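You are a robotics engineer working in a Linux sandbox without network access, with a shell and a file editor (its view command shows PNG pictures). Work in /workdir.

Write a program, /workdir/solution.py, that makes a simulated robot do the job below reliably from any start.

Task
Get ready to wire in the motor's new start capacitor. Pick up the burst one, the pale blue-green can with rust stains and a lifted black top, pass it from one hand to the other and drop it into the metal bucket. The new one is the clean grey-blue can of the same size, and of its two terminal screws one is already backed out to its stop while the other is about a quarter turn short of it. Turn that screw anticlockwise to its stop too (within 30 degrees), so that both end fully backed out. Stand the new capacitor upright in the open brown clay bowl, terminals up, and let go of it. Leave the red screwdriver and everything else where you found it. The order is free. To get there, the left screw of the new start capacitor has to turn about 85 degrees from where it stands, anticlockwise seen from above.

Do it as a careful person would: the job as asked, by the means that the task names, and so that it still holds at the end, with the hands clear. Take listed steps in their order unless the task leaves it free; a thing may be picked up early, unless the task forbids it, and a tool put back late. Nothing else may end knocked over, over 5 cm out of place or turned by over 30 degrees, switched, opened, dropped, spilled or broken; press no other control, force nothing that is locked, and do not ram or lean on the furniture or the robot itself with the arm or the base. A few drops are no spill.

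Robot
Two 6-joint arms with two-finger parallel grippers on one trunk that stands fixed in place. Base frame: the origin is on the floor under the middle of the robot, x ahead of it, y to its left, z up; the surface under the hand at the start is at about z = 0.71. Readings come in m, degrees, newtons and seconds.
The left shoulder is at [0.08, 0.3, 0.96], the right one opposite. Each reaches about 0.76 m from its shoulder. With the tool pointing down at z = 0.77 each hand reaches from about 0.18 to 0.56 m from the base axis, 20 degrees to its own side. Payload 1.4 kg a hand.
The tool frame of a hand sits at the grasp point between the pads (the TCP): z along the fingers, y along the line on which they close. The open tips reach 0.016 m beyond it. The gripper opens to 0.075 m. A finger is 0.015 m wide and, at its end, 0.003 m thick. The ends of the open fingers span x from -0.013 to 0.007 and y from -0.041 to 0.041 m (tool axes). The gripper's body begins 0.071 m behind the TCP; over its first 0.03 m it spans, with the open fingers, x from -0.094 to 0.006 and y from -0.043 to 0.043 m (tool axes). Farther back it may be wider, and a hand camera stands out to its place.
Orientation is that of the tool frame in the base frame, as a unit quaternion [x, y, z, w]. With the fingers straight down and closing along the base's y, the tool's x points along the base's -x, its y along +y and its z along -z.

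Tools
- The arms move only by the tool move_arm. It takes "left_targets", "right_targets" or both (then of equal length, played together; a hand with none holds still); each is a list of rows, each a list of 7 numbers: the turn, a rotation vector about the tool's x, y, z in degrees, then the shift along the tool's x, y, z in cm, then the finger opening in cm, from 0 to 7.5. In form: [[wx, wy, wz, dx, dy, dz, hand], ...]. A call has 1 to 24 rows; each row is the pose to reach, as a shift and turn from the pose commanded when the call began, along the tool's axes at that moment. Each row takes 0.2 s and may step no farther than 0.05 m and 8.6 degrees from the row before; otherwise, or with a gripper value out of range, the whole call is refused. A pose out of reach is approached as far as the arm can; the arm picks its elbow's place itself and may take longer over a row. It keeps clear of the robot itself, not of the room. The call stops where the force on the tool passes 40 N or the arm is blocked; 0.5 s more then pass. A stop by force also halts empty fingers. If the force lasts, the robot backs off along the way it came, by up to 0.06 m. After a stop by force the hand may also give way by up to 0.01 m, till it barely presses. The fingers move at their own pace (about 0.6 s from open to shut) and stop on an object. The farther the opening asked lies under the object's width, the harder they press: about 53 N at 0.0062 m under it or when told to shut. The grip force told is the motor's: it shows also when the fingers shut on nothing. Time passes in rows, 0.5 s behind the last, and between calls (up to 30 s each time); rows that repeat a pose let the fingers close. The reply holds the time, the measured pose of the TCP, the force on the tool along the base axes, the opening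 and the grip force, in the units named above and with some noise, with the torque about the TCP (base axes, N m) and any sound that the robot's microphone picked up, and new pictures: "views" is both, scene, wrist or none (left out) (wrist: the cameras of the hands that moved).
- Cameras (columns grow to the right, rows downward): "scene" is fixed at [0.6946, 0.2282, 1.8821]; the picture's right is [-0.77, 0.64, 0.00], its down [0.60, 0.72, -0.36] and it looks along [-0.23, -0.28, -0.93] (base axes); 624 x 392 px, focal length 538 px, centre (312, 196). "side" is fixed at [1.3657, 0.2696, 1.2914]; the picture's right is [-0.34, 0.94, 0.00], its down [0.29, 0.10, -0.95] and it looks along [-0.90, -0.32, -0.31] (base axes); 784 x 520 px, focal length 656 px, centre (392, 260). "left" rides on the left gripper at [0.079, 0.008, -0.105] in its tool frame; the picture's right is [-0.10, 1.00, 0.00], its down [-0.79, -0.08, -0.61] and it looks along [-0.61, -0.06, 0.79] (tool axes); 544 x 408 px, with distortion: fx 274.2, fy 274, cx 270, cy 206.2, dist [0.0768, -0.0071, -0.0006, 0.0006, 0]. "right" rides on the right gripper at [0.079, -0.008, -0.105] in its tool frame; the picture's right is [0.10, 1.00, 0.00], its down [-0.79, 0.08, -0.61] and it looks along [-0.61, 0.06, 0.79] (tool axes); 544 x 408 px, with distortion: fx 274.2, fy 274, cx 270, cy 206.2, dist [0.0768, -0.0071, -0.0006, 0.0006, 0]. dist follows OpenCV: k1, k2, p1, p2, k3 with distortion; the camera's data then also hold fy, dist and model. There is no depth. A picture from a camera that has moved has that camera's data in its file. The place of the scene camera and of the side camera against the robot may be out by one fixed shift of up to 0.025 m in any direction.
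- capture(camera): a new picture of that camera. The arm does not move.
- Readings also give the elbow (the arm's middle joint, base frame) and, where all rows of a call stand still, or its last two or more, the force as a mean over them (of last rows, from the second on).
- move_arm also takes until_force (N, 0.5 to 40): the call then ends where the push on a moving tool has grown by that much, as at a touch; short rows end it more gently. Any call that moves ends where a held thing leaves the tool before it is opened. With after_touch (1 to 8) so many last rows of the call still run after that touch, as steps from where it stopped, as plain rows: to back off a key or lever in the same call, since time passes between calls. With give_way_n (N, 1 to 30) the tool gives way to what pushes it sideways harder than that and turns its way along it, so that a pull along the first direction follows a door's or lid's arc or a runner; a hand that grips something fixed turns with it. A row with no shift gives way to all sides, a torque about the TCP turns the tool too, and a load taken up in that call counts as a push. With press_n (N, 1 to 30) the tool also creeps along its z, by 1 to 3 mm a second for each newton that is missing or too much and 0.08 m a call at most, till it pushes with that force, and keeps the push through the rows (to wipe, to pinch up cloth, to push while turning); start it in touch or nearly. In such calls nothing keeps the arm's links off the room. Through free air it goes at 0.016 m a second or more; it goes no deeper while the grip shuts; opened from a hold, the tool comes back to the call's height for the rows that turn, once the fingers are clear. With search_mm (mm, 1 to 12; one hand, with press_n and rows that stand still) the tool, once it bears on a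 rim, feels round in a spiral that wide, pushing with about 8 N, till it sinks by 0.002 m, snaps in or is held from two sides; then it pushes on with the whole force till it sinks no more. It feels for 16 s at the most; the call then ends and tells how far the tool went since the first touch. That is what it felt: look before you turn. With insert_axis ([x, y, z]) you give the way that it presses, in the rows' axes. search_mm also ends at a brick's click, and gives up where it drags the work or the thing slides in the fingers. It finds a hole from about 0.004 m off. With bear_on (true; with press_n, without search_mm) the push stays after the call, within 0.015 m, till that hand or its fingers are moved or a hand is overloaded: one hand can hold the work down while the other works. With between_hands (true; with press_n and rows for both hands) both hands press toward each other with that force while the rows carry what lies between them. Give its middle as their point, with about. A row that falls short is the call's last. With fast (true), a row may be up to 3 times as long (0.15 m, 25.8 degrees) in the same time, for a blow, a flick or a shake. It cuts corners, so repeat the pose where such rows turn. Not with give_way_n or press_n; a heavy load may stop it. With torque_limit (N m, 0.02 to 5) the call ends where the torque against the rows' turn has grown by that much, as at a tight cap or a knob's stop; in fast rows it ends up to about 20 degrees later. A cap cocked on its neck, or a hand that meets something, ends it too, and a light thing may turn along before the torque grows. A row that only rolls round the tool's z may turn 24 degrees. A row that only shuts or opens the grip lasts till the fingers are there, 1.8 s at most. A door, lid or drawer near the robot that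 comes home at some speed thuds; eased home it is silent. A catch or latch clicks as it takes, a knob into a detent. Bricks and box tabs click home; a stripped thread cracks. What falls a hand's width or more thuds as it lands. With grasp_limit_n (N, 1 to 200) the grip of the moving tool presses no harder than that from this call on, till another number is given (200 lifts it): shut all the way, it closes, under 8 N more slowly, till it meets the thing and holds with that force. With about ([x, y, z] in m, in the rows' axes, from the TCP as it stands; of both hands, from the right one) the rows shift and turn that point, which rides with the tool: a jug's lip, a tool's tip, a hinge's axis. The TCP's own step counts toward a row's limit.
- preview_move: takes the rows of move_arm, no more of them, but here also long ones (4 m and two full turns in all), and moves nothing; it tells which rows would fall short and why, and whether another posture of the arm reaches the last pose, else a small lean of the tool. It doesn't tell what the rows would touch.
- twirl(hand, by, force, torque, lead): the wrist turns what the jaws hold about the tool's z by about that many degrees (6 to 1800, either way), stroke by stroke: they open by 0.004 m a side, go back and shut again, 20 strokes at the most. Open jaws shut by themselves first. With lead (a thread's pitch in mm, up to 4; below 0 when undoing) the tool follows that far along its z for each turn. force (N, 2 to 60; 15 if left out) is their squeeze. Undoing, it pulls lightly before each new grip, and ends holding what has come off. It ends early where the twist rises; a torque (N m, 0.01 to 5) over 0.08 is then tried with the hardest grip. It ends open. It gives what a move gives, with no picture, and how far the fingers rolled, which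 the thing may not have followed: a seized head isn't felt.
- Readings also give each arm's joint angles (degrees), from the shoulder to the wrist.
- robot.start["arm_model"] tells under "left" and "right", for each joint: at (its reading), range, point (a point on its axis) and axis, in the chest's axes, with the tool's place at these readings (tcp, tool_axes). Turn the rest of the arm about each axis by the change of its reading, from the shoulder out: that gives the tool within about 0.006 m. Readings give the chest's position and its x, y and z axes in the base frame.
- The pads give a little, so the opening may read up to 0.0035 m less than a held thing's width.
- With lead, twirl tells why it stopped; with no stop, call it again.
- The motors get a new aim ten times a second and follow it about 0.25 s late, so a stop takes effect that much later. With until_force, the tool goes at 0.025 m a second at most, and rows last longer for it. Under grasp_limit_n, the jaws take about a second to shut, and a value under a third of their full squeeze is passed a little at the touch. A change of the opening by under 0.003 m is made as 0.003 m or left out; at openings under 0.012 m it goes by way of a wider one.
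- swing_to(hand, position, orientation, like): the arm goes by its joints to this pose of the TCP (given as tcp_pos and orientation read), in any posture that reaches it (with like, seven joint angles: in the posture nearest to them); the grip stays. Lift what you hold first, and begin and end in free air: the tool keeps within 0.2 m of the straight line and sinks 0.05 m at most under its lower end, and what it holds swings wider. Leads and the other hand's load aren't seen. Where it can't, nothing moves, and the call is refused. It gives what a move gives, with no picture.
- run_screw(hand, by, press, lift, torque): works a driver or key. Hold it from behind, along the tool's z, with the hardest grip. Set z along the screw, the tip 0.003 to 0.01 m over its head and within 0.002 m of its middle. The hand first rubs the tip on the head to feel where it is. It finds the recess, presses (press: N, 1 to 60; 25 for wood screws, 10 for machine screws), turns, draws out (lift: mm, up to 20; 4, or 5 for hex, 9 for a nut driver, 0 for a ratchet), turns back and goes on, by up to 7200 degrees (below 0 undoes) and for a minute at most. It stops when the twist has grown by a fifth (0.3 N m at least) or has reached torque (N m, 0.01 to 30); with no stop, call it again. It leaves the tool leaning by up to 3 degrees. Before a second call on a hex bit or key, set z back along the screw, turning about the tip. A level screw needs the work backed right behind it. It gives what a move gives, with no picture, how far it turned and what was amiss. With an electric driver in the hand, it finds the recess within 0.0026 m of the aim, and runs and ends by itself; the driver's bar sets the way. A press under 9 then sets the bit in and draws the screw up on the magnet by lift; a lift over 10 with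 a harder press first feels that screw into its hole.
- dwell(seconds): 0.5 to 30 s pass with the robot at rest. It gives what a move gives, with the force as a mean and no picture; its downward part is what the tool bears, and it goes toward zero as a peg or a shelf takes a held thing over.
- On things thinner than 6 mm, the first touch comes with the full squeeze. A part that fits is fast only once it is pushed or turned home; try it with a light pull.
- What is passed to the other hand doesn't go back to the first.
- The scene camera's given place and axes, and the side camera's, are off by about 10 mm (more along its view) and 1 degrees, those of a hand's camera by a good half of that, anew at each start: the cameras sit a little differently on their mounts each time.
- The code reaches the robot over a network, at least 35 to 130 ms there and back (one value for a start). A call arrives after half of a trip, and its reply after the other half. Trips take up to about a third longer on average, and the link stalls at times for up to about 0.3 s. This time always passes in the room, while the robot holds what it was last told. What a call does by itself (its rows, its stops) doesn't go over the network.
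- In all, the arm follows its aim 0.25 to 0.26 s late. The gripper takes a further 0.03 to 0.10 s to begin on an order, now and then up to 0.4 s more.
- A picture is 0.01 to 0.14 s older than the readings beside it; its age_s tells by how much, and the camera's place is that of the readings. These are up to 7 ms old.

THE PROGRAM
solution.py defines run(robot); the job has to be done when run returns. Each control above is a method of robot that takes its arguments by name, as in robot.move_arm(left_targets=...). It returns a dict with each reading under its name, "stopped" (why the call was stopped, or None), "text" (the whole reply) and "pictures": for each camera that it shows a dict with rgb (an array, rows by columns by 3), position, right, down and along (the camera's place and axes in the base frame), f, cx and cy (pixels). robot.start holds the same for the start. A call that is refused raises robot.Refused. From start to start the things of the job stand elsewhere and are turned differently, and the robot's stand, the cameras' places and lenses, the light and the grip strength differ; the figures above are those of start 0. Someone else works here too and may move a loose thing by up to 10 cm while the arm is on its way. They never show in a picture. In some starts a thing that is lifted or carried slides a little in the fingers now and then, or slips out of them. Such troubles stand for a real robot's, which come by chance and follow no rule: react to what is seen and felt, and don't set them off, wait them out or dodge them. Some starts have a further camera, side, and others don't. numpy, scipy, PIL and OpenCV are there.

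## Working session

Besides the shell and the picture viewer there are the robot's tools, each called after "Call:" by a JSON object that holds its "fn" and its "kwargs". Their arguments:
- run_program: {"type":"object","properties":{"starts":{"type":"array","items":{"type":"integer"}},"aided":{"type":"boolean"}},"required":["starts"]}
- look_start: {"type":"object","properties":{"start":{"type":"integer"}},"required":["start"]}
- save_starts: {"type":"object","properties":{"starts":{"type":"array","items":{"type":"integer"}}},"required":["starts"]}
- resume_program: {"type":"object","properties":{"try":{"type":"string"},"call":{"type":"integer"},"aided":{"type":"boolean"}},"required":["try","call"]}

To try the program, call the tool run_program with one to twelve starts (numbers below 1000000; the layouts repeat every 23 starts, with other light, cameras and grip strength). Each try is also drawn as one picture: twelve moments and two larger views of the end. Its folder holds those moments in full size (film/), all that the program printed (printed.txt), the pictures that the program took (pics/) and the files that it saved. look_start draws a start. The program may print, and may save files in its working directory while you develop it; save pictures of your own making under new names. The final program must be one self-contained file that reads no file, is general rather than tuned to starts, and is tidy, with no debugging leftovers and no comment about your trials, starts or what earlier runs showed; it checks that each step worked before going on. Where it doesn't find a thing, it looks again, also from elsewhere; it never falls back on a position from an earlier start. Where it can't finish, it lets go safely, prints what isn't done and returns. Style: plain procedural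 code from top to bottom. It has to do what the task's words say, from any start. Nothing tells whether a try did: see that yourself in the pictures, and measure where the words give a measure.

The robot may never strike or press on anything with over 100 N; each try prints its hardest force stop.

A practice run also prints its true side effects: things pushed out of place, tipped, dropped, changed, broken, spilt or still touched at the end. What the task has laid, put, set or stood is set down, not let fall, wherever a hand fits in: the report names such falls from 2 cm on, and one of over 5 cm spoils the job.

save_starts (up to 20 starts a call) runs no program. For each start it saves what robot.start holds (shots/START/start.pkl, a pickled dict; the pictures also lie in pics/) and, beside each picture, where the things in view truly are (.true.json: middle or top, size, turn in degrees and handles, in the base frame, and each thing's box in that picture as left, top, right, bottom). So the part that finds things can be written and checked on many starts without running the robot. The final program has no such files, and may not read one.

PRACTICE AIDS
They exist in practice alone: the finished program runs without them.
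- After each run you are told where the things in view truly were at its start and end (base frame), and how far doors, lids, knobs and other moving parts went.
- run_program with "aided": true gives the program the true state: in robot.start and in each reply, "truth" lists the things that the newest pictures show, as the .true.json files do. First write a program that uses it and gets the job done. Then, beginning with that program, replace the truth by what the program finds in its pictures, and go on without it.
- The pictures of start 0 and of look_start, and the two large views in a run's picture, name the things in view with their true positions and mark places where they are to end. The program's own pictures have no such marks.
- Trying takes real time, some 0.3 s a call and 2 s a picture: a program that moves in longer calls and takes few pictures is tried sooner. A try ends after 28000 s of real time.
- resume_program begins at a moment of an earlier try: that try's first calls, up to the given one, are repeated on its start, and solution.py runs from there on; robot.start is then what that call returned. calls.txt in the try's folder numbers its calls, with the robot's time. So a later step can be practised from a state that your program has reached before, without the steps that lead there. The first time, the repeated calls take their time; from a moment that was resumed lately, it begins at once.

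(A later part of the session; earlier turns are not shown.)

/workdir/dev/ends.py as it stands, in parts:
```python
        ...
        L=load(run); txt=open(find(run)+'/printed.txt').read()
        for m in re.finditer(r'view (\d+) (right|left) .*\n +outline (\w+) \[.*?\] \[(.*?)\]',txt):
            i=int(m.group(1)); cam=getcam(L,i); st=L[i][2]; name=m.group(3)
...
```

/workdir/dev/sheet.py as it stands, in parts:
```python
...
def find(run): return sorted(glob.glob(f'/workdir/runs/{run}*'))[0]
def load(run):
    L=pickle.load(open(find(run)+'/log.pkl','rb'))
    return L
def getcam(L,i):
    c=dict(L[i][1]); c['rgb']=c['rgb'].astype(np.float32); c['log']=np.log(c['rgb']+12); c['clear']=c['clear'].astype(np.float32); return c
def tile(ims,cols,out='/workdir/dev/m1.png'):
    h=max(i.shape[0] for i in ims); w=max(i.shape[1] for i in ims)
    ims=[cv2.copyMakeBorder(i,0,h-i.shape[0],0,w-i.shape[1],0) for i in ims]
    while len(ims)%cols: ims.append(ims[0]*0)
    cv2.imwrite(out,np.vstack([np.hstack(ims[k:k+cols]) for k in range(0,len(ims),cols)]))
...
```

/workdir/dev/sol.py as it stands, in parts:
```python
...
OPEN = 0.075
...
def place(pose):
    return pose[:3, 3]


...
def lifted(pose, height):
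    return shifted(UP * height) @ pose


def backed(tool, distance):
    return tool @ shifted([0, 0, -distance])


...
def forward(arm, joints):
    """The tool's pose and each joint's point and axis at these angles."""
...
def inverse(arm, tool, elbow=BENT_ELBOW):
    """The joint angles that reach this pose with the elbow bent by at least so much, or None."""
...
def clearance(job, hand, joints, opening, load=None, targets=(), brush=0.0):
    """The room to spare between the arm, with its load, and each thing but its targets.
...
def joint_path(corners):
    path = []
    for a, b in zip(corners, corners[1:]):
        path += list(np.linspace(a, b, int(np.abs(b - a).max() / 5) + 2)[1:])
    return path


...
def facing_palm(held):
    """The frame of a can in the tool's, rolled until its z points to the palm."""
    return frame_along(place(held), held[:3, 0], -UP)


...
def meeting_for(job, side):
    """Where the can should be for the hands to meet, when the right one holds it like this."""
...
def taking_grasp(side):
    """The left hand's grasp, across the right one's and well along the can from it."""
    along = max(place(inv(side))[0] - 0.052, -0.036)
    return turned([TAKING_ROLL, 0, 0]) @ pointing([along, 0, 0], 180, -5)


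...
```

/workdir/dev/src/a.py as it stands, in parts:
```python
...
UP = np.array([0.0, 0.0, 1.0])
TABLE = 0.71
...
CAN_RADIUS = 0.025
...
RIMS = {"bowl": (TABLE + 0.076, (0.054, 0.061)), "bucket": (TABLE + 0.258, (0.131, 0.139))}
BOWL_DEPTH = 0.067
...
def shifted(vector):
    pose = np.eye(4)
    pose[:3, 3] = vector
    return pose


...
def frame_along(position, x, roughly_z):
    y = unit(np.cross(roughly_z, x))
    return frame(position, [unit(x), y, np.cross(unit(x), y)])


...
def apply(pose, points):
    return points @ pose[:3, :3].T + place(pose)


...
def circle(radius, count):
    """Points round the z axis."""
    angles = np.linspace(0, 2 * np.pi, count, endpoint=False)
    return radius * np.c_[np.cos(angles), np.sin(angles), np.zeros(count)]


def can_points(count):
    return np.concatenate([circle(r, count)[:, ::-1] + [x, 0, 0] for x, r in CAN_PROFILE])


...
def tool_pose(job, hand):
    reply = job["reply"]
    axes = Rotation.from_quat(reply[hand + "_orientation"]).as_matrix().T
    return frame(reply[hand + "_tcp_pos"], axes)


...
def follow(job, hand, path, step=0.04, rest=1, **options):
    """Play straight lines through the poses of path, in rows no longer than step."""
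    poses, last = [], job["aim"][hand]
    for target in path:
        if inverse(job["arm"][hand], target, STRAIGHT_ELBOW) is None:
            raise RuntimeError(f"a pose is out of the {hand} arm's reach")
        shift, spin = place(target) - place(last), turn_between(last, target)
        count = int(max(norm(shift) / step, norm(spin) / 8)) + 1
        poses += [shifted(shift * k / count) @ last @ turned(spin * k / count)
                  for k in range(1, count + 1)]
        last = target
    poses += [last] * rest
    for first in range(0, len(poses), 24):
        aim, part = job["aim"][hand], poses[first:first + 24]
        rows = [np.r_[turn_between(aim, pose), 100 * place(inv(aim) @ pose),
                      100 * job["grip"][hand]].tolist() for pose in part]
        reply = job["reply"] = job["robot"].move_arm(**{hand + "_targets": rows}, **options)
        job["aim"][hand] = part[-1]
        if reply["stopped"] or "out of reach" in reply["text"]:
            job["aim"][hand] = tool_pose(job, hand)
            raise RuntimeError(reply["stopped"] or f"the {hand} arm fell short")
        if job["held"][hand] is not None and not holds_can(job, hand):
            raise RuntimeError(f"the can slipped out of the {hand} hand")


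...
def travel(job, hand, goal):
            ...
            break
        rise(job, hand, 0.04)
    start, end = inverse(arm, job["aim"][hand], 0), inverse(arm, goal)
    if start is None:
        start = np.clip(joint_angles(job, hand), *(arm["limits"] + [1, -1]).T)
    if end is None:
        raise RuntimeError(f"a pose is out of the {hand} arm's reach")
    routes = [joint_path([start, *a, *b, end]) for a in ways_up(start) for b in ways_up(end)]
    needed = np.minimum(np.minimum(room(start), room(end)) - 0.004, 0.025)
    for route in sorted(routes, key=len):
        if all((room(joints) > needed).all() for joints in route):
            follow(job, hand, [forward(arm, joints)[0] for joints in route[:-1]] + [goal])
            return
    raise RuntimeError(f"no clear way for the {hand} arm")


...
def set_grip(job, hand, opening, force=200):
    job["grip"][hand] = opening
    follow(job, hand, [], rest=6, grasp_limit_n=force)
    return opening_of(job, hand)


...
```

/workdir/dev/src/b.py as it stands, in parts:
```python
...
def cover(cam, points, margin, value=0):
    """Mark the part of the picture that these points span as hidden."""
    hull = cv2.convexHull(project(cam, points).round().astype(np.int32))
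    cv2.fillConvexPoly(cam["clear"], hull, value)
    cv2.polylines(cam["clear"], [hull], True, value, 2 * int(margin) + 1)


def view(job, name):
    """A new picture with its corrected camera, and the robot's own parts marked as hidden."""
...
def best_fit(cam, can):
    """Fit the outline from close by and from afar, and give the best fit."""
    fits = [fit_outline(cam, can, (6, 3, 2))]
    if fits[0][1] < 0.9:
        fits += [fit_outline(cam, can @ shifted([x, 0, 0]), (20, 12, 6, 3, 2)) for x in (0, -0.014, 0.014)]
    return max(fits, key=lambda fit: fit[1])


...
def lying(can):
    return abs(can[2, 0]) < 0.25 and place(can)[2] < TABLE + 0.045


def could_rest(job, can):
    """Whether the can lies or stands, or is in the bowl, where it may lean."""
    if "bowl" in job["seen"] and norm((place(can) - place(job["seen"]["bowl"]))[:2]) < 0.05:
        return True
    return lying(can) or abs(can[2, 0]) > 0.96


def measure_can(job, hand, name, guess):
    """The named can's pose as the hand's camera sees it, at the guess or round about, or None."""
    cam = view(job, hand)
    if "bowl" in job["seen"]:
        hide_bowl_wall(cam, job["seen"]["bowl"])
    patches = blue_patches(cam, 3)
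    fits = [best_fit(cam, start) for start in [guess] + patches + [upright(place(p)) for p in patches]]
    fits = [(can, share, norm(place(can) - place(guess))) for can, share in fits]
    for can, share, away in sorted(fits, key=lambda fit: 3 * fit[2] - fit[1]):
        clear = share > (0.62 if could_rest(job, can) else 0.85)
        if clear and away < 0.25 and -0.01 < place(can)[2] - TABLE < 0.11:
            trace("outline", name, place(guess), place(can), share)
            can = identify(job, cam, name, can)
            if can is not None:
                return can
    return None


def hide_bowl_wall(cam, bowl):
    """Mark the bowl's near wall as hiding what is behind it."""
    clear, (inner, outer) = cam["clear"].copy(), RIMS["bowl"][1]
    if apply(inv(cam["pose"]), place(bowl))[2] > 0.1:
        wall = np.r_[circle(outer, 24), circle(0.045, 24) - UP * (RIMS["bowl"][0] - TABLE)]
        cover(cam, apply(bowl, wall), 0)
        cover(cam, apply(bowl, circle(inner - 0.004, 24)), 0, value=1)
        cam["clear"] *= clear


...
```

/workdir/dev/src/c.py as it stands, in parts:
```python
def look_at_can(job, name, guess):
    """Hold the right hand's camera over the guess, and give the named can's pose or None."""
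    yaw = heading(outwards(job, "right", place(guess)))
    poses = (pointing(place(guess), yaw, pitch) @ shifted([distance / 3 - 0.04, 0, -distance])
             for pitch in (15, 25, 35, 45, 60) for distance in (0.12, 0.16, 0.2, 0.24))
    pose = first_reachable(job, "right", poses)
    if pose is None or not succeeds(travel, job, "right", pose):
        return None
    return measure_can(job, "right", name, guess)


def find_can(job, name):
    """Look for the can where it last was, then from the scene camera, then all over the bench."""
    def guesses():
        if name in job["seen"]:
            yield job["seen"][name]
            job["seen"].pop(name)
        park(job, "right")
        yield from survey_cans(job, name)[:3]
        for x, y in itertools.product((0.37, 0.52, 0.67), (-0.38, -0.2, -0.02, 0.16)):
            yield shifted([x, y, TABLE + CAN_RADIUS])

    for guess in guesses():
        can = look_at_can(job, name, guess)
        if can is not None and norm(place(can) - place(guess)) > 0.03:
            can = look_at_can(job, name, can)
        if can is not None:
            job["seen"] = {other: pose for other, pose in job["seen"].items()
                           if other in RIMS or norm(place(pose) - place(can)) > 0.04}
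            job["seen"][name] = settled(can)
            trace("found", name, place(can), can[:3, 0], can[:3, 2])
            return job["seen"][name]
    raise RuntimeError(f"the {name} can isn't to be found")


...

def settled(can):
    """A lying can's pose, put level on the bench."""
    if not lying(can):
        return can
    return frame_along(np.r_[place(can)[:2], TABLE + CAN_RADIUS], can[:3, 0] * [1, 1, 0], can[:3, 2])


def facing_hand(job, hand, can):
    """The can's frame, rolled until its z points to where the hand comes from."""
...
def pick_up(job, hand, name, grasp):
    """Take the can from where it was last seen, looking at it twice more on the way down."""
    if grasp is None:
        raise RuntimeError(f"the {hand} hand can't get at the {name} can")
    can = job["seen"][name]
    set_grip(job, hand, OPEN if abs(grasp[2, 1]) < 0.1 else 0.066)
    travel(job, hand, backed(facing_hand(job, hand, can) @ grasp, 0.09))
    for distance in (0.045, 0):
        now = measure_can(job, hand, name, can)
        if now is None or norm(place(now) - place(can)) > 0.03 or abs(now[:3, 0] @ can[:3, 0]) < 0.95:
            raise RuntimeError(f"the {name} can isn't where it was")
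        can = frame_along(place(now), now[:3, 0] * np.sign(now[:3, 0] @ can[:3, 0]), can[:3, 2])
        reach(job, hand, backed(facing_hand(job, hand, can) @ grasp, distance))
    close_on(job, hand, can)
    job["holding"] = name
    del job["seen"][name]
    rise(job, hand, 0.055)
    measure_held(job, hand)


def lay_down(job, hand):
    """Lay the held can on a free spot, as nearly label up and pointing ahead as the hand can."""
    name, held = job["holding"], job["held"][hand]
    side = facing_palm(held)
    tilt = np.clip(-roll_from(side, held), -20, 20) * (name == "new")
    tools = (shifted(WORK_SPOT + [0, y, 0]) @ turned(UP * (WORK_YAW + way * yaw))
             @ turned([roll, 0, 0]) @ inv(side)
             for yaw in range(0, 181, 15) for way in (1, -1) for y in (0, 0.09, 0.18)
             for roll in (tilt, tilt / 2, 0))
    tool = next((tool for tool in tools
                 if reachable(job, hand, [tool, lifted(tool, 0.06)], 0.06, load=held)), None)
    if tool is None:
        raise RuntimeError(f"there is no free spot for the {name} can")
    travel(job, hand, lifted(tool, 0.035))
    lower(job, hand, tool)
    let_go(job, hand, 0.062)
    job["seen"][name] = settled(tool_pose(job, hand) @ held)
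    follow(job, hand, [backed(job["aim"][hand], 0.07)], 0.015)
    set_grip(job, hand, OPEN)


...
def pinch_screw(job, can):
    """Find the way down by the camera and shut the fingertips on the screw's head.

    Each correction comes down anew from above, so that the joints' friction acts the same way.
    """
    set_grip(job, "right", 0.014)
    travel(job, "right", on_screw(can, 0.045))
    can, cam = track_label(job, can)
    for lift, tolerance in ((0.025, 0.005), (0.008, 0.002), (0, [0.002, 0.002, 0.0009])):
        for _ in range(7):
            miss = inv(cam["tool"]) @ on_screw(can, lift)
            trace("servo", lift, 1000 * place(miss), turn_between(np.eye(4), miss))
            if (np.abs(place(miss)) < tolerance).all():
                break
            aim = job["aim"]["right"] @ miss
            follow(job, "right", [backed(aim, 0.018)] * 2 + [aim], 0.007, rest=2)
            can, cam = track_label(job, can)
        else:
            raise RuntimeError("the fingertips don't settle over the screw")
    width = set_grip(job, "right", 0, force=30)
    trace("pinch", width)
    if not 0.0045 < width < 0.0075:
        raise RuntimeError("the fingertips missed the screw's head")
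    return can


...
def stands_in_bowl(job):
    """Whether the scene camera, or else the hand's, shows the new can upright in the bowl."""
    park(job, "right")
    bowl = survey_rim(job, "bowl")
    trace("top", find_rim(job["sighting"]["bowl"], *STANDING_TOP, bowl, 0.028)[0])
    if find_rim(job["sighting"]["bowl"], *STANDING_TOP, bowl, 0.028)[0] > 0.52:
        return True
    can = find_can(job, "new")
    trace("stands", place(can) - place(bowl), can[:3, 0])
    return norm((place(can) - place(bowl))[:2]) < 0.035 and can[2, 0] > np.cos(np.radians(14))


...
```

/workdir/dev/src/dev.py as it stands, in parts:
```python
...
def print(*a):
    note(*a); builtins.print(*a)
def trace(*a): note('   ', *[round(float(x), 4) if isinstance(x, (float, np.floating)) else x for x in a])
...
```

```bash
cd /workdir; python3 - <<'E'
import glob,re,os
for f in sorted(glob.glob('runs/01[4-9]*')+glob.glob('runs/02*')):
    g=f+'/trace.txt' if os.path.exists(f+'/trace.txt') else f+'/printed.txt'
    if '019_start68' in f or '019_start100' in f: lim=2
    else: lim=9
    last=None;n=0; cal=''
    for l in open(g):
        if 'calibrate right' in l: cal=l.split(']')[0].split('[')[1]
        if l.startswith('    servo 0 '): last=l.strip()[8:]
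        if l.startswith('    pinch') and n<lim: print(f[5:],l.split()[1],last,'| cal',cal); n+=1
E
```

```text
014_start1 0.0056 [ 1.0188 -0.5453  0.3105] [ 0.4238 -0.4013 -0.2525] | cal  3.3561 -0.7957  1.3198 -0.0278
014_start4 0.0057 [0.9279 0.246  0.6559] [ 0.6153 -0.3486 -0.2341] | cal -6.7983  5.6103  3.6321 -0.8355
017_start49 0.0056 [ 0.0669 -0.2047  0.3333] [ 0.0137  0.0849 -0.2071] | cal  0.4035  2.0745  0.0716 -0.3152
017_start51 0.0058 [-1.2117  0.6082  0.5476] [-0.0111 -0.7579 -0.5114] | cal  8.3165 -1.1577 -3.6143  0.6789
017_start57 0.0057 [0.6883 1.2993 0.5078] [-1.0854  0.7003  0.3141] | cal  5.3616  2.5191  0.8692 -0.5847
017_start68 0.0056 [-0.1227  1.4852  0.1109] [ 0.6094 -1.4942 -0.3311] | cal -12.2695   1.425    9.3813  -0.2778
019_start100 0.0059 [-0.74   -1.3354  0.6145] [-0.4454  0.6294 -0.0258] | cal  0.2286  3.4553 -1.8627 -0.4035
019_start100 0.0059 [-0.3688 -0.1965  0.4726] [-0.1002  0.0322 -0.0956] | cal  0.2286  3.4553 -1.8627 -0.4035
019_start101 0.0056 [ 0.5747 -1.4084  0.5175] [ 0.236  -0.122  -0.6349] | cal  3.7786 -2.0381 -8.9221 -0.9919
019_start103 0.0057 [1.0328 0.2236 0.4213] [ 0.0072  0.0134 -0.3697] | cal -0.3143 -0.0681 -3.2488 -0.3166
019_start103 0.0057 [0.1563 1.7275 0.2172] [ 1.0069 -1.6848 -0.3537] | cal -0.3143 -0.0681 -3.2488 -0.3166
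019_start104 0.0058 [-1.2056 -0.9838  0.5115] [-3.1468  3.3124  0.1264] | cal -2.0574 -3.9671  1.4367 -0.8392
019_start62 0.0058 [-0.5865  0.7522  0.7127] [ 3.9069 -3.7054  0.3093] | cal -0.6159 -2.2694  1.0514  0.0184
019_start63 0.0056 [ 0.3202 -0.3266  0.3109] [ 0.3923 -0.1859 -0.1213] | cal -1.605   1.2894  9.4957 -0.0197
019_start68 0.0056 [0.0017 1.3007 0.2816] [-0.1208 -0.5389 -0.1808] | cal -12.2602   1.4273   9.3637  -0.2818
019_start68 0.0056 [-0.2294  1.6866  0.1674] [ 0.5846 -1.2238 -0.3035] | cal -12.2602   1.4273   9.3637  -0.2818
020_start102 0.0057 [-0.0145 -0.3053  0.5963] [ 0.2871  0.1525 -0.2308] | cal -4.7737  3.4928  5.6802 -0.0293
020_start115 0.0129 [-0.4083 -0.0933 -0.423 ] [-2.8751  2.2621 -0.3544] | cal  5.7627 -0.8788 -5.0931  0.0375
020_start115 0.0056 [1.1533 0.0886 0.5293] [ 0.0006 -0.0113 -0.2343] | cal  5.7627 -0.8788 -5.0931  0.0375
020_start117 0.0057 [ 0.9215 -0.925   0.3926] [ 1.0096 -0.3506 -0.1439] | cal -3.2663 -1.4187 -4.4334  0.2697
020_start121 0.0057 [0.8938 0.4179 0.6286] [-0.004   0.1667 -0.0445] | cal -3.0991  2.5234 -0.6722 -0.2023
020_start122 0.0057 [ 1.4773 -1.5224  0.3025] [ 0.1889  0.5278 -0.0655] | cal -2.594   1.204   8.8801  0.1016
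020_start128 0.0058 [ 1.5401 -0.8714  0.4442] [ 0.5038  0.2703 -0.0031] | cal -0.0759 -1.0272 -0.0156  0.3882
020_start129 0.0056 [-0.7258 -0.5016  0.5201] [-0.2661  0.1954 -0.208 ] | cal  0.7797 -1.1761 -2.1361  0.8275
020_start130 0.0057 [0.8729 0.2374 0.3761] [ 0.3822 -0.2129  0.062 ] | cal -2.0831  0.7963  5.1931 -0.1359
020_start133 0.0056 [-0.9573 -1.5586  0.6695] [-2.3309  2.4565 -0.033 ] | cal  6.3723 -1.7426  0.4724 -0.0861
020_start134 0.0057 [-1.147  -1.4393  0.2804] [ 0.1243 -0.2058 -0.2797] | cal  2.4019  2.0888  6.0857 -0.231 
020_start135 0.0057 [-0.3949 -0.4752  0.2215] [ 0.0218 -0.0858 -0.2195] | cal  9.5372  0.7662 -3.128  -0.1075
020_start136 0.0128 [ 0.6315  0.4757 -0.4368] [-0.0292 -0.3947 -0.2231] | cal -0.7955 -7.1978  1.6227 -0.2808
020_start136 0.0058 [0.4846 1.0772 0.4158] [ 0.1382 -0.388  -0.1911] | cal -0.7955 -7.1978  1.6227 -0.2808
```

```bash
cd /workdir/dev; cat > t11.py <<'E'
from sheet import *
ims=[]
for run,ids in (('020_start136',(64,)),('020_start115',(37,))):
    L=load(run)
    t=open(find(run)+'/trace.txt').read().split('\n')
    import re
    ps=[i for i,l in enumerate(t) if l.startswith('    pinch')]
    for p in ps:
        v=[int(re.match(r'  view (\d+)',l)[1]) for l in t[:p] if l.startswith('  view')][-1]
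        for k in (v,v+1):
            im=L[k][1]['rgb'][100:220,215:375,::-1]
            im=cv2.resize(im,None,fx=2.5,fy=2.5,interpolation=cv2.INTER_CUBIC); cv2.putText(im,f'{run[4:]} {k} {t[p]}',(3,14),0,0.5,(0,255,255),1); ims.append(im)
tile(ims,4)
E
python3 t11.py
```

```text
(no output)
```

View /workdir/dev/m1.png

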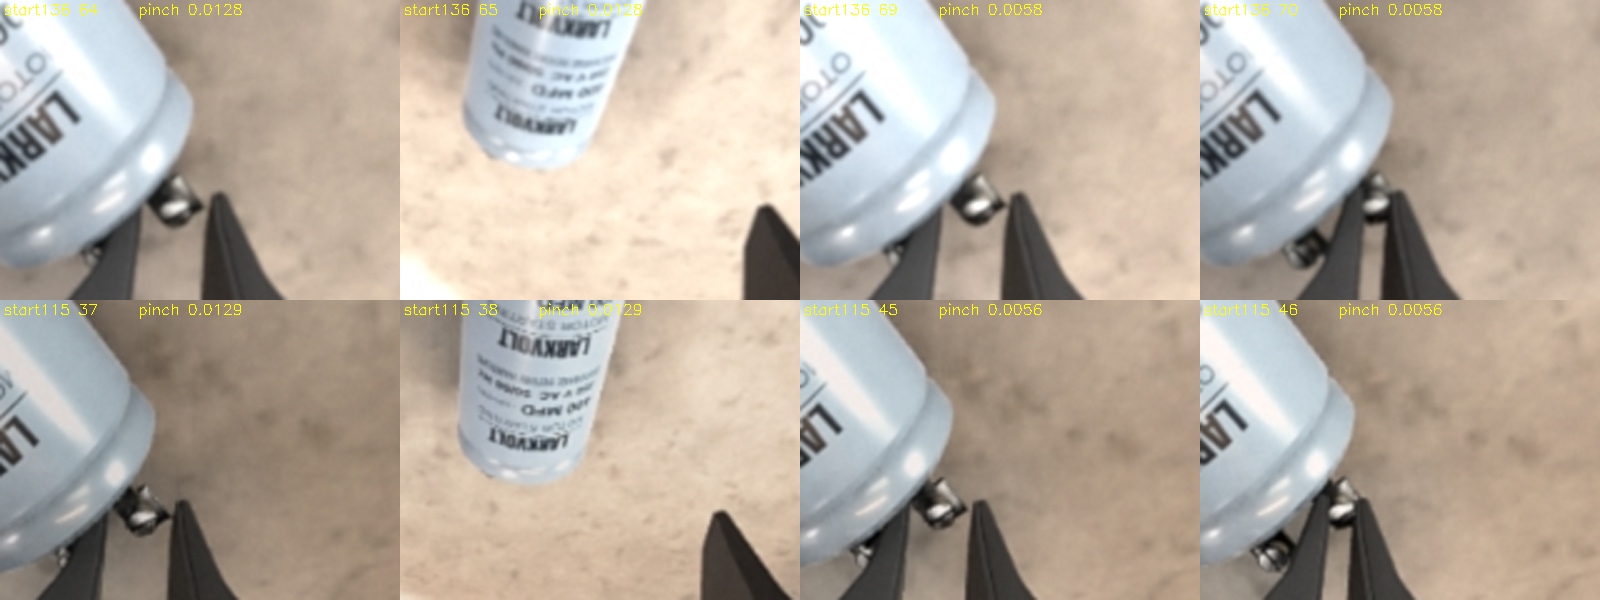

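```bash
cd /workdir/dev; cat > t12.py <<'E'
from sheet import *
import sol
from sol import *
np.set_printoptions(precision=3,suppress=True,linewidth=200)
L=load('020_start135')
job=L[16][2]
print({k:place(v) for k,v in job['seen'].items()}, job['offset'])
held=job['held']['right']; side=facing_palm(held)
can=meeting_for(job,side); print(place(can))
goal=backed(can@taking_grasp(side),0.11); arm=job['arm']['left']
start,end=inverse(arm,job['aim']['left'],0),inverse(arm,goal)
room=lambda j: clearance(job,'left',j,OPEN)
print(start,end,room(start),room(end),place(goal))
def ways_up(joints):
    tool = forward(arm, joints)[0]
    ways = [inverse(arm, lifted(tool, height)) for height in (0.05, 0.12, 0.25)]
    ways += [np.array([joints[0], -5, 100, 10, 90, joints[5]])]
    return [[]] + [[way] for way in ways if way is not None]
for i,a in enumerate(ways_up(start)):
  for k,b in enumerate(ways_up(end)):
    r=joint_path([start,*a,*b,end]); R=np.array([room(j) for j in r]); print(i,k,len(r),R.min(0),R.argmin(0))
print([b for b in ways_up(end)])
E
python3 t12.py; grep -n "bowl centre\|sight bucket" ../runs/020_start135/trace.txt | head -5
```

```text
{'bucket': array([0.569, 0.181, 0.968]), 'bowl': array([ 0.712, -0.29 ,  0.786]), 'new': array([ 0.564, -0.104,  0.735])} {'left': array([-0.001, -0.001,  0.003]), 'right': array([ 0.01 ,  0.001, -0.003]), 'scene': array([-0.018, -0.004,  0.   ])}
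[ 0.435 -0.145  0.815]
[-41.186 -17.275 101.505  70.819  91.611   3.458] [ 49.761  28.972 140.008 -53.343  76.67  -98.641] [0.329 0.155 0.203 0.747 0.64 ] [0.105 0.009 0.028 0.315 0.144] [ 0.372 -0.062  0.861]
0 0 25 [ 0.105  0.009 -0.087  0.3    0.133] [24 24 17 22 22]
0 1 26 [ 0.105  0.009 -0.06   0.305  0.144] [25 25 14 20 25]
0 2 28 [ 0.105  0.009 -0.045  0.308  0.144] [27 27 13 23 27]
0 3 34 [0.105 0.009 0.019 0.284 0.144] [33 33 28 26 33]
0 4 34 [0.105 0.009 0.013 0.264 0.144] [33 33 29 27 33]
1 0 32 [ 0.105  0.009 -0.09   0.295  0.13 ] [31 31 20 28 29]
1 1 32 [ 0.105  0.009 -0.076  0.3    0.144] [31 31 19 26 31]
1 2 32 [ 0.105  0.009 -0.035  0.306  0.144] [31 31 18 23 31]
1 3 38 [0.105 0.009 0.019 0.284 0.144] [37 37 32 30 37]
1 4 38 [0.105 0.009 0.013 0.264 0.144] [37 37 33 31 37]
2 0 34 [ 0.105  0.009 -0.095  0.293  0.132] [33 33 26 31 31]
2 1 37 [ 0.105  0.009 -0.066  0.297  0.144] [36 36 27 31 36]
2 2 41 [ 0.105  0.009 -0.019  0.302  0.144] [40 40 28 31 40]
2 3 47 [0.105 0.009 0.019 0.284 0.144] [46 46 41 39 46]
2 4 47 [0.105 0.009 0.013 0.264 0.144] [46 46 42 40 46]
[[], [array([ 49.757,  17.569, 138.555, -40.482,  76.67 , -98.644])], [array([ 49.757,   5.327, 132.402, -22.087,  76.67 , -98.644])], [array([ 49.757,  -3.972, 110.339,   9.274,  76.67 , -98.644])], [array([ 49.761,  -5.   , 100.   ,  10.   ,  90.   , -98.641])]]
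5:    sight bucket 0.7112 [0.5869 0.1844 0.968 ]
22:    bowl centre [ 0.7126 -0.2907  0.8055] [-0.0181 -0.0041  0.0195]
24:    sight bucket 0.7186 [0.5686 0.1807 0.968 ]
43:    sight bucket 0.7175 [0.5686 0.1806 0.968 ]
82:    sight bucket 0.7202 [0.5687 0.1806 0.968 ]
```

```bash
cd /workdir; f=runs/020_start135/trace.txt; n=$(grep -n "^Done: the new capacitor's left" $f | cut -d: -f1); sed -n "$((n-12)),\$p" $f | grep -E "found new|^[a-zA-Z]|slot|view.*scene" | cut -c1-150 | head -40; for r in 128 129; do echo $r; grep -E "found new|^[a-zA-Z]" runs/020_start$r/trace.txt | cut -c1-150; done
```

```text
    slot 5 0.2945 103.6909
Done: the new capacitor's left screw is backed out
    found new [ 0.3982 -0.1079  0.7378] [0.9418 0.3293 0.0676] [ 0.0554 -0.3504  0.9349]
  view 91 scene (call 368)
    found new [ 0.3955 -0.0958  0.7388] [0.9658 0.2511 0.0651] [-0.0346 -0.1239  0.9917]
    found new [ 0.3945 -0.0949  0.7388] [0.9642 0.257  0.0658] [-0.0598 -0.0311  0.9977]
    found new [ 0.3934 -0.0961  0.7387] [0.9636 0.2593 0.0651] [-0.059  -0.0315  0.9978]
    found new [ 0.3942 -0.0938  0.739 ] [0.9632 0.2604 0.0662] [-0.0594 -0.0341  0.9977]
    found new [ 0.393  -0.0941  0.7391] [0.9634 0.26   0.0661] [-0.0594 -0.0334  0.9977]
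    found new [ 0.3946 -0.0934  0.7392] [0.9628 0.2626 0.0643] [-0.0582 -0.0311  0.9978]
    found new [ 0.3923 -0.0946  0.7386] [0.963  0.2617 0.0649] [-0.0604 -0.0253  0.9979]
    found new [ 0.3926 -0.0944  0.739 ] [0.9636 0.2589 0.066 ] [-0.0602 -0.0303  0.9977]
stand_new_can: the new can won't lie as it is needed
    found new [ 0.3935 -0.0953  0.738 ] [0.9643 0.2566 0.0654] [-0.0597 -0.0298  0.9978]
  view 125 scene (call 567)
    found new [ 0.3909 -0.0942  0.7392] [0.9638 0.2589 0.0644] [-0.0583 -0.0313  0.9978]
    found new [ 0.3946 -0.0966  0.7388] [0.9657 0.2516 0.0649] [-0.0589 -0.0314  0.9978]
    found new [ 0.3922 -0.0944  0.7384] [0.9635 0.2597 0.0653] [-0.0585 -0.0335  0.9977]
    found new [ 0.3941 -0.0937  0.7388] [0.9631 0.2611 0.0654] [-0.059  -0.0322  0.9977]
    found new [ 0.3921 -0.0946  0.7389] [0.9636 0.2592 0.0656] [-0.0599 -0.0297  0.9978]
    found new [ 0.3944 -0.0933  0.7386] [0.9627 0.2624 0.0659] [-0.0596 -0.032   0.9977]
    found new [ 0.3917 -0.0947  0.739 ] [0.964  0.2579 0.0653] [-0.0595 -0.0304  0.9978]
    found new [ 0.3935 -0.0937  0.739 ] [0.9622 0.2643 0.0657] [-0.0595 -0.0315  0.9977]
stand_new_can: the new can won't lie as it is needed
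    found new [ 0.3941 -0.0942  0.7379] [0.9626 0.2629 0.0658] [-0.0601 -0.0297  0.9978]
  view 159 scene (call 766)
    found new [ 0.3924 -0.0942  0.7387] [0.9645 0.2556 0.0662] [-0.0602 -0.0314  0.9977]
    found new [ 0.3915 -0.0953  0.7387] [0.9635 0.2596 0.0654] [-0.0592 -0.0315  0.9977]
    found new [ 0.3921 -0.0951  0.7389] [0.9638 0.2586 0.0643] [-0.0581 -0.0316  0.9978]
    found new [ 0.3917 -0.0951  0.7389] [0.9622 0.2643 0.0659] [-0.0597 -0.0313  0.9977]
    found new [ 0.3911 -0.0951  0.7387] [0.9623 0.2639 0.066 ] [-0.0599 -0.0314  0.9977]
    found new [ 0.3899 -0.095   0.7383] [0.9638 0.258  0.0667] [-0.0722  0.0121  0.9973]
  view 187 scene (call 926)
  view 190 scene (call 932)
  view 192 scene (call 947)
Done: the new capacitor stands in the bowl
128
Done: the burst capacitor is in the bucket
    found new [0.5229 0.0173 0.74  ] [ 0.9986 -0.0418  0.0336] [-0.0359 -0.0569  0.9977]
turn_screw: the new can isn't where it was
    found new [0.6086 0.0331 0.7478] [0.9181 0.3949 0.0329] [-0.36    0.8658 -0.3476]
    found new [ 0.4002 -0.1759  0.74  ] [0.9376 0.3468 0.0244] [-0.3015  0.8461 -0.4395]
    found new [ 0.3905 -0.1767  0.7393] [0.9671 0.2533 0.0235] [-0.228   0.904  -0.3617]
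    found new [ 0.3898 -0.1855  0.7392] [0.9673 0.2526 0.0242] [-0.2216  0.8874 -0.4043]
    found new [ 0.3893 -0.1782  0.7391] [0.9663 0.2566 0.0228] [-0.2304  0.9005 -0.3688]
    found new [ 0.3893 -0.1833  0.737 ] [0.9685 0.2428 0.0555] [-0.1952  0.6018  0.7744]
    found new [ 0.3882 -0.1839  0.7376] [0.9656 0.2544 0.0537] [-0.0422 -0.0505  0.9978]
Done: the new capacitor's left screw is backed out
    found new [ 0.3932 -0.1969  0.7372] [0.9181 0.3923 0.0573] [-0.0416 -0.0483  0.998 ]
Done: the new capacitor stands in the bowl
129
Done: the burst capacitor is in the bucket
    found new [ 0.4445 -0.0751  0.7355] [ 0.6406  0.7677 -0.0133] [-0.5861  0.4777 -0.6544]
turn_screw: stopped in row 4 (right hand): the held thing left the tool; the commanded pose is now the measured one
    found new [ 0.4377 -0.0876  0.7347] [ 0.6039  0.7969 -0.0145] [-0.5909  0.4354 -0.6792]
    found new [ 0.3823 -0.1823  0.7349] [ 0.9615  0.2732 -0.03  ] [-0.263   0.8828 -0.3893]
    found new [ 0.3815 -0.1805  0.7345] [ 0.9625  0.2701 -0.0265] [-0.2596  0.888  -0.3796]
    found new [ 0.3844 -0.1928  0.7324] [0.9652 0.2615 0.0095] [-0.1855  0.658   0.7298]
    found new [ 0.3932 -0.201   0.7323] [0.9647 0.263  0.0091] [ 0.159  -0.6099  0.7763]
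turn_screw: stopped in row 4 (right hand): the held thing left the tool; the commanded pose is now the measured one
    found new [ 0.3501 -0.1142  0.7345] [ 0.9506  0.3088 -0.0328] [-0.3049  0.9081 -0.2871]
    found new [ 0.3831 -0.1864  0.7347] [ 0.9618  0.2719 -0.0311] [-0.261   0.8768 -0.4038]
    found new [ 0.3809 -0.1845  0.7344] [ 0.9634  0.2666 -0.0276] [-0.2564  0.887  -0.3841]
    found new [ 0.382  -0.1837  0.7328] [0.965  0.262  0.0083] [-0.2334  0.8447  0.4816]
    found new [ 0.3836 -0.1845  0.7326] [0.9658 0.2593 0.0078] [-0.0856  0.2901  0.9532]
Done: the new capacitor's left screw is backed out
    found new [ 0.3899 -0.1942  0.7321] [0.9285 0.371  0.0122] [-0.1223  0.2747  0.9537]
Done: the new capacitor stands in the bowl
```

```bash
cd /workdir/dev/src; cat > ../ed.py <<'E'
def sub(f,a,b,n=1):
    f='/workdir/dev/src/'+f
    s=open(f).read(); assert s.count(a)==n,(f,a,s.count(a)); open(f,'w').write(s.replace(a,b))
E
cd ..; python3 - <<'E'
from ed import sub
sub('a.py','''        if reply["stopped"] or "out of reach" in reply["text"]:
            job["aim"][hand] = tool_pose(job, hand)
            raise RuntimeError(reply["stopped"] or f"the {hand} arm fell short")
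''','''        if reply["stopped"]:
            job["aim"][hand] = tool_pose(job, hand)
            raise RuntimeError(reply["stopped"])
''')
sub('a.py','''    needed = np.minimum(np.minimum(room(start), room(end)) - 0.004, 0.025)
    for route in sorted(routes, key=len):
        if all((room(joints) > needed).all() for joints in route):
''','''    at_ends = np.minimum(room(start), room(end)) - 0.004
    for margin, route in itertools.product((0.025, 0.012, 0), sorted(routes, key=len)):
        if all((room(joints) > np.minimum(at_ends, margin)).all() for joints in route):
''')
sub('b.py','''def could_rest(job, can):
    """Whether the can lies or stands, or is in the bowl, where it may lean."""
    if "bowl" in job["seen"] and norm((place(can) - place(job["seen"]["bowl"]))[:2]) < 0.05:
        return True
    return lying(can) or abs(can[2, 0]) > 0.96


def measure_can(job, hand, name, guess):
    """The named can's pose as the hand's camera sees it, at the guess or round about, or None."""
    cam = view(job, hand)
    if "bowl" in job["seen"]:
        hide_bowl_wall(cam, job["seen"]["bowl"])
''','''def in_bowl(job, can):
    return norm((place(can) - place(job["seen"]["bowl"]))[:2]) < 0.04


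def settled(job, can):
    """The can's pose, let down on the bench or the bowl's floor, and put level if it lies."""
    if lying(can):
        can = frame_along(place(can), can[:3, 0] * [1, 1, 0], can[:3, 2])
    floor = RIMS["bowl"][0] - BOWL_DEPTH if in_bowl(job, can) else TABLE
    return lifted(can, np.clip(floor - apply(can, can_points(24))[:, 2].min(), -0.02, 0.02))


def view_past_bowl(job, hand):
    """A picture from the hand in which the bowl's near wall is marked as hiding what is behind it."""
    cam, bowl = view(job, hand), job["seen"]["bowl"]
    clear, (height, (inner, outer)) = cam["clear"].copy(), RIMS["bowl"]
    if apply(inv(cam["pose"]), place(bowl))[2] > 0.1:
        cover(cam, apply(bowl, np.r_[circle(outer, 24), circle(0.045, 24) - UP * (height - TABLE)]), 0)
        cover(cam, apply(bowl, circle(inner - 0.004, 24)), 0, value=1)
        cam["clear"] *= clear
    return cam


def measure_can(job, name, guess):
    """The named can's pose as the right hand's camera sees it, near the guess, or None."""
    cam = view_past_bowl(job, "right")
''')
sub('b.py','''        clear = share > (0.62 if could_rest(job, can) else 0.85)
        if clear and away''','''        could_rest = lying(can) or abs(can[2, 0]) > 0.96 or in_bowl(job, can)
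        if share > (0.62 if could_rest else 0.85) and away''')
sub('b.py','''def hide_bowl_wall(cam, bowl):
    """Mark the bowl's near wall as hiding what is behind it."""
    clear, (inner, outer) = cam["clear"].copy(), RIMS["bowl"][1]
    if apply(inv(cam["pose"]), place(bowl))[2] > 0.1:
        wall = np.r_[circle(outer, 24), circle(0.045, 24) - UP * (RIMS["bowl"][0] - TABLE)]
        cover(cam, apply(bowl, wall), 0)
        cover(cam, apply(bowl, circle(inner - 0.004, 24)), 0, value=1)
        cam["clear"] *= clear
''','''def track_can(job, hand, can):
    """The can's pose by a closer look; if its outline is vague, that only centres the fingers."""
    cam = view_past_bowl(job, hand)
    now, share = best_fit(cam, can)
    shift, across = place(now) - place(can), cam["tool"][:3, 1]
    trace("track", share, shift, now[:3, 0] @ can[:3, 0])
    if share < 0.5 or norm(shift) > 0.035:
        if in_bowl(job, can):
            return can
        raise RuntimeError("the can isn't where it was")
    if share < 0.85 or now[:3, 0] @ can[:3, 0] < 0.95:
        return shifted(across * (shift @ across)) @ can
    return frame_along(place(now), now[:3, 0], can[:3, 2])
''')
sub('c.py','measure_can(job, "right", name, guess)','measure_can(job, name, guess)')
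sub('c.py','''def settled(can):
    """A lying can's pose, put level on the bench."""
    if not lying(can):
        return can
    return frame_along(np.r_[place(can)[:2], TABLE + CAN_RADIUS], can[:3, 0] * [1, 1, 0], can[:3, 2])


''','')
sub('c.py','settled(can)','settled(job, can)',2)
sub('c.py','settled(tool_pose','settled(job, tool_pose')
sub('c.py','''        now = measure_can(job, hand, name, can)
        if now is None or norm(place(now) - place(can)) > 0.03 or abs(now[:3, 0] @ can[:3, 0]) < 0.95:
            raise RuntimeError(f"the {name} can isn't where it was")
        can = frame_along(place(now), now[:3, 0] * np.sign(now[:3, 0] @ can[:3, 0]), can[:3, 2])
''','''        can = track_can(job, hand, can)
''')
sub('c.py','set_grip(job, "right", 0.014)','set_grip(job, "right", 0.0115)')
sub('c.py','''    trace("stands", place(can) - place(bowl), can[:3, 0])
    return norm((place(can) - place(bowl))[:2]) < 0.035 and can[2, 0] > np.cos(np.radians(14))''','''    trace("stands", place(can) - place(bowl), can[:3, 0])
    return in_bowl(job, can) and can[2, 0] > np.cos(np.radians(14))''')
E
cd /workdir; python3 dev/build.py; cd dev; cat > t13.py <<'E'
from sheet import *
import sol,re
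from sol import *
np.set_printoptions(precision=3,suppress=True,linewidth=200)
import glob
for d in sorted(glob.glob('/workdir/runs/020*')):
    L=pickle.load(open(d+'/log.pkl','rb')); t=open(d+'/trace.txt').read().split('\n'); out=[]
    for i,l in enumerate(t):
        if 'travel<pick_up' in l and t[i+1].startswith('  view'):
            v=int(t[i+1].split()[1]); hand=t[i+1].split()[2]; job=L[v][2]
            name=[x for x in t[:i] if 'found' in x][-1].split()[1]
            if name not in job['seen']: continue
            sol.view=lambda job,n: getcam(L,v)
            sol.trace=lambda *a: out.append(f'{v}:{a[1]:.2f}/{1000*norm(a[2]):.0f}/{a[3]:.2f}')
            try: track_can(job,hand,job['seen'][name])
            except RuntimeError: out[-1]+='X'
    print(d[-8:],' '.join(out))
E
python3 t13.py
```

```text
1556 lines
start102 13:0.95/3/1.00 25:0.99/2/1.00 28:1.00/2/1.00 48:1.00/7/1.00
start115 13:0.94/1/1.00 18:0.88/1/1.00 30:0.99/2/1.00 58:1.00/6/1.00
start117 13:0.96/2/1.00 25:1.00/1/1.00 45:1.00/5/1.00
start121 13:0.94/1/1.00 25:0.99/5/1.00 47:1.00/7/1.00
start122 13:0.98/3/1.00 25:1.00/14/1.00 47:1.00/5/1.00
start128 18:0.96/2/1.00 31:0.17/18/0.99X 34:0.95/17/1.00 38:0.99/7/1.00 42:0.97/8/1.00 46:0.97/7/1.00 50:0.97/7/1.00 54:0.97/7/1.00 75:1.00/8/1.00
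start129 13:0.98/2/1.00 26:0.98/5/1.00 29:0.97/5/1.00 33:0.96/6/1.00 37:0.96/6/1.00 41:1.00/6/1.00 45:0.97/5/1.00 49:0.97/6/1.00 53:0.96/6/1.00 57:0.97/6/1.00 61:0.97/6/1.00 81:1.00/6/1.00
start130 13:0.96/4/1.00 18:0.90/2/1.00 30:0.99/7/1.00 51:1.00/7/1.00
start133 13:0.94/2/1.00 25:0.97/3/1.00 45:0.99/7/1.00
start134 13:0.98/3/1.00 25:1.00/6/1.00 48:1.00/6/1.00 60:0.56/11/1.00 63:0.48/24/0.99 66:0.56/8/1.00 69:0.58/6/1.00 72:0.58/6/1.00 75:0.62/9/1.00 78:0.50/9/1.00 81:0.56/6/1.00 84:0.54/6/1.00
start135 13:0.97/3/1.00 19:0.85/1/1.00 25:0.87/2/1.00 31:0.88/2/1.00 37:0.86/1/1.00 43:0.88/1/1.00 49:0.89/3/1.00 55:0.91/2/1.00 61:0.88/2/1.00 67:0.91/2/1.00 72:0.99/9/1.00 92:1.00/4/1.00 96:0.98/4/1.00 100:1.00/5/1.00 104:1.00/4/1.00 108:1.00/5/1.00 112:1.00/5/1.00 116:0.99/5/1.00 120:1.00/4/1.00 126:1.00/5/1.00 130:1.00/4/1.00 134:0.99/4/1.00 138:1.00/5/1.00 142:1.00/5/1.00 146:1.00/4/1.00 150:1.00/5/1.00 154:1.00/4/1.00 160:1.00/4/1.00 164:0.99/5/1.00 168:1.00/4/1.00 172:1.00/4/1.00 176:1.00/5/1.00 180:1.00/4/1.00 184:1.00/7/1.00
start136 13:0.34/32/1.00X 17:0.60/10/1.00 21:0.70/6/1.00 25:0.59/15/1.00 28:0.65/6/1.00 32:0.67/6/1.00 36:0.64/11/0.99 43:0.96/2/1.00 55:0.88/2/1.00 82:1.00/7/1.00
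```

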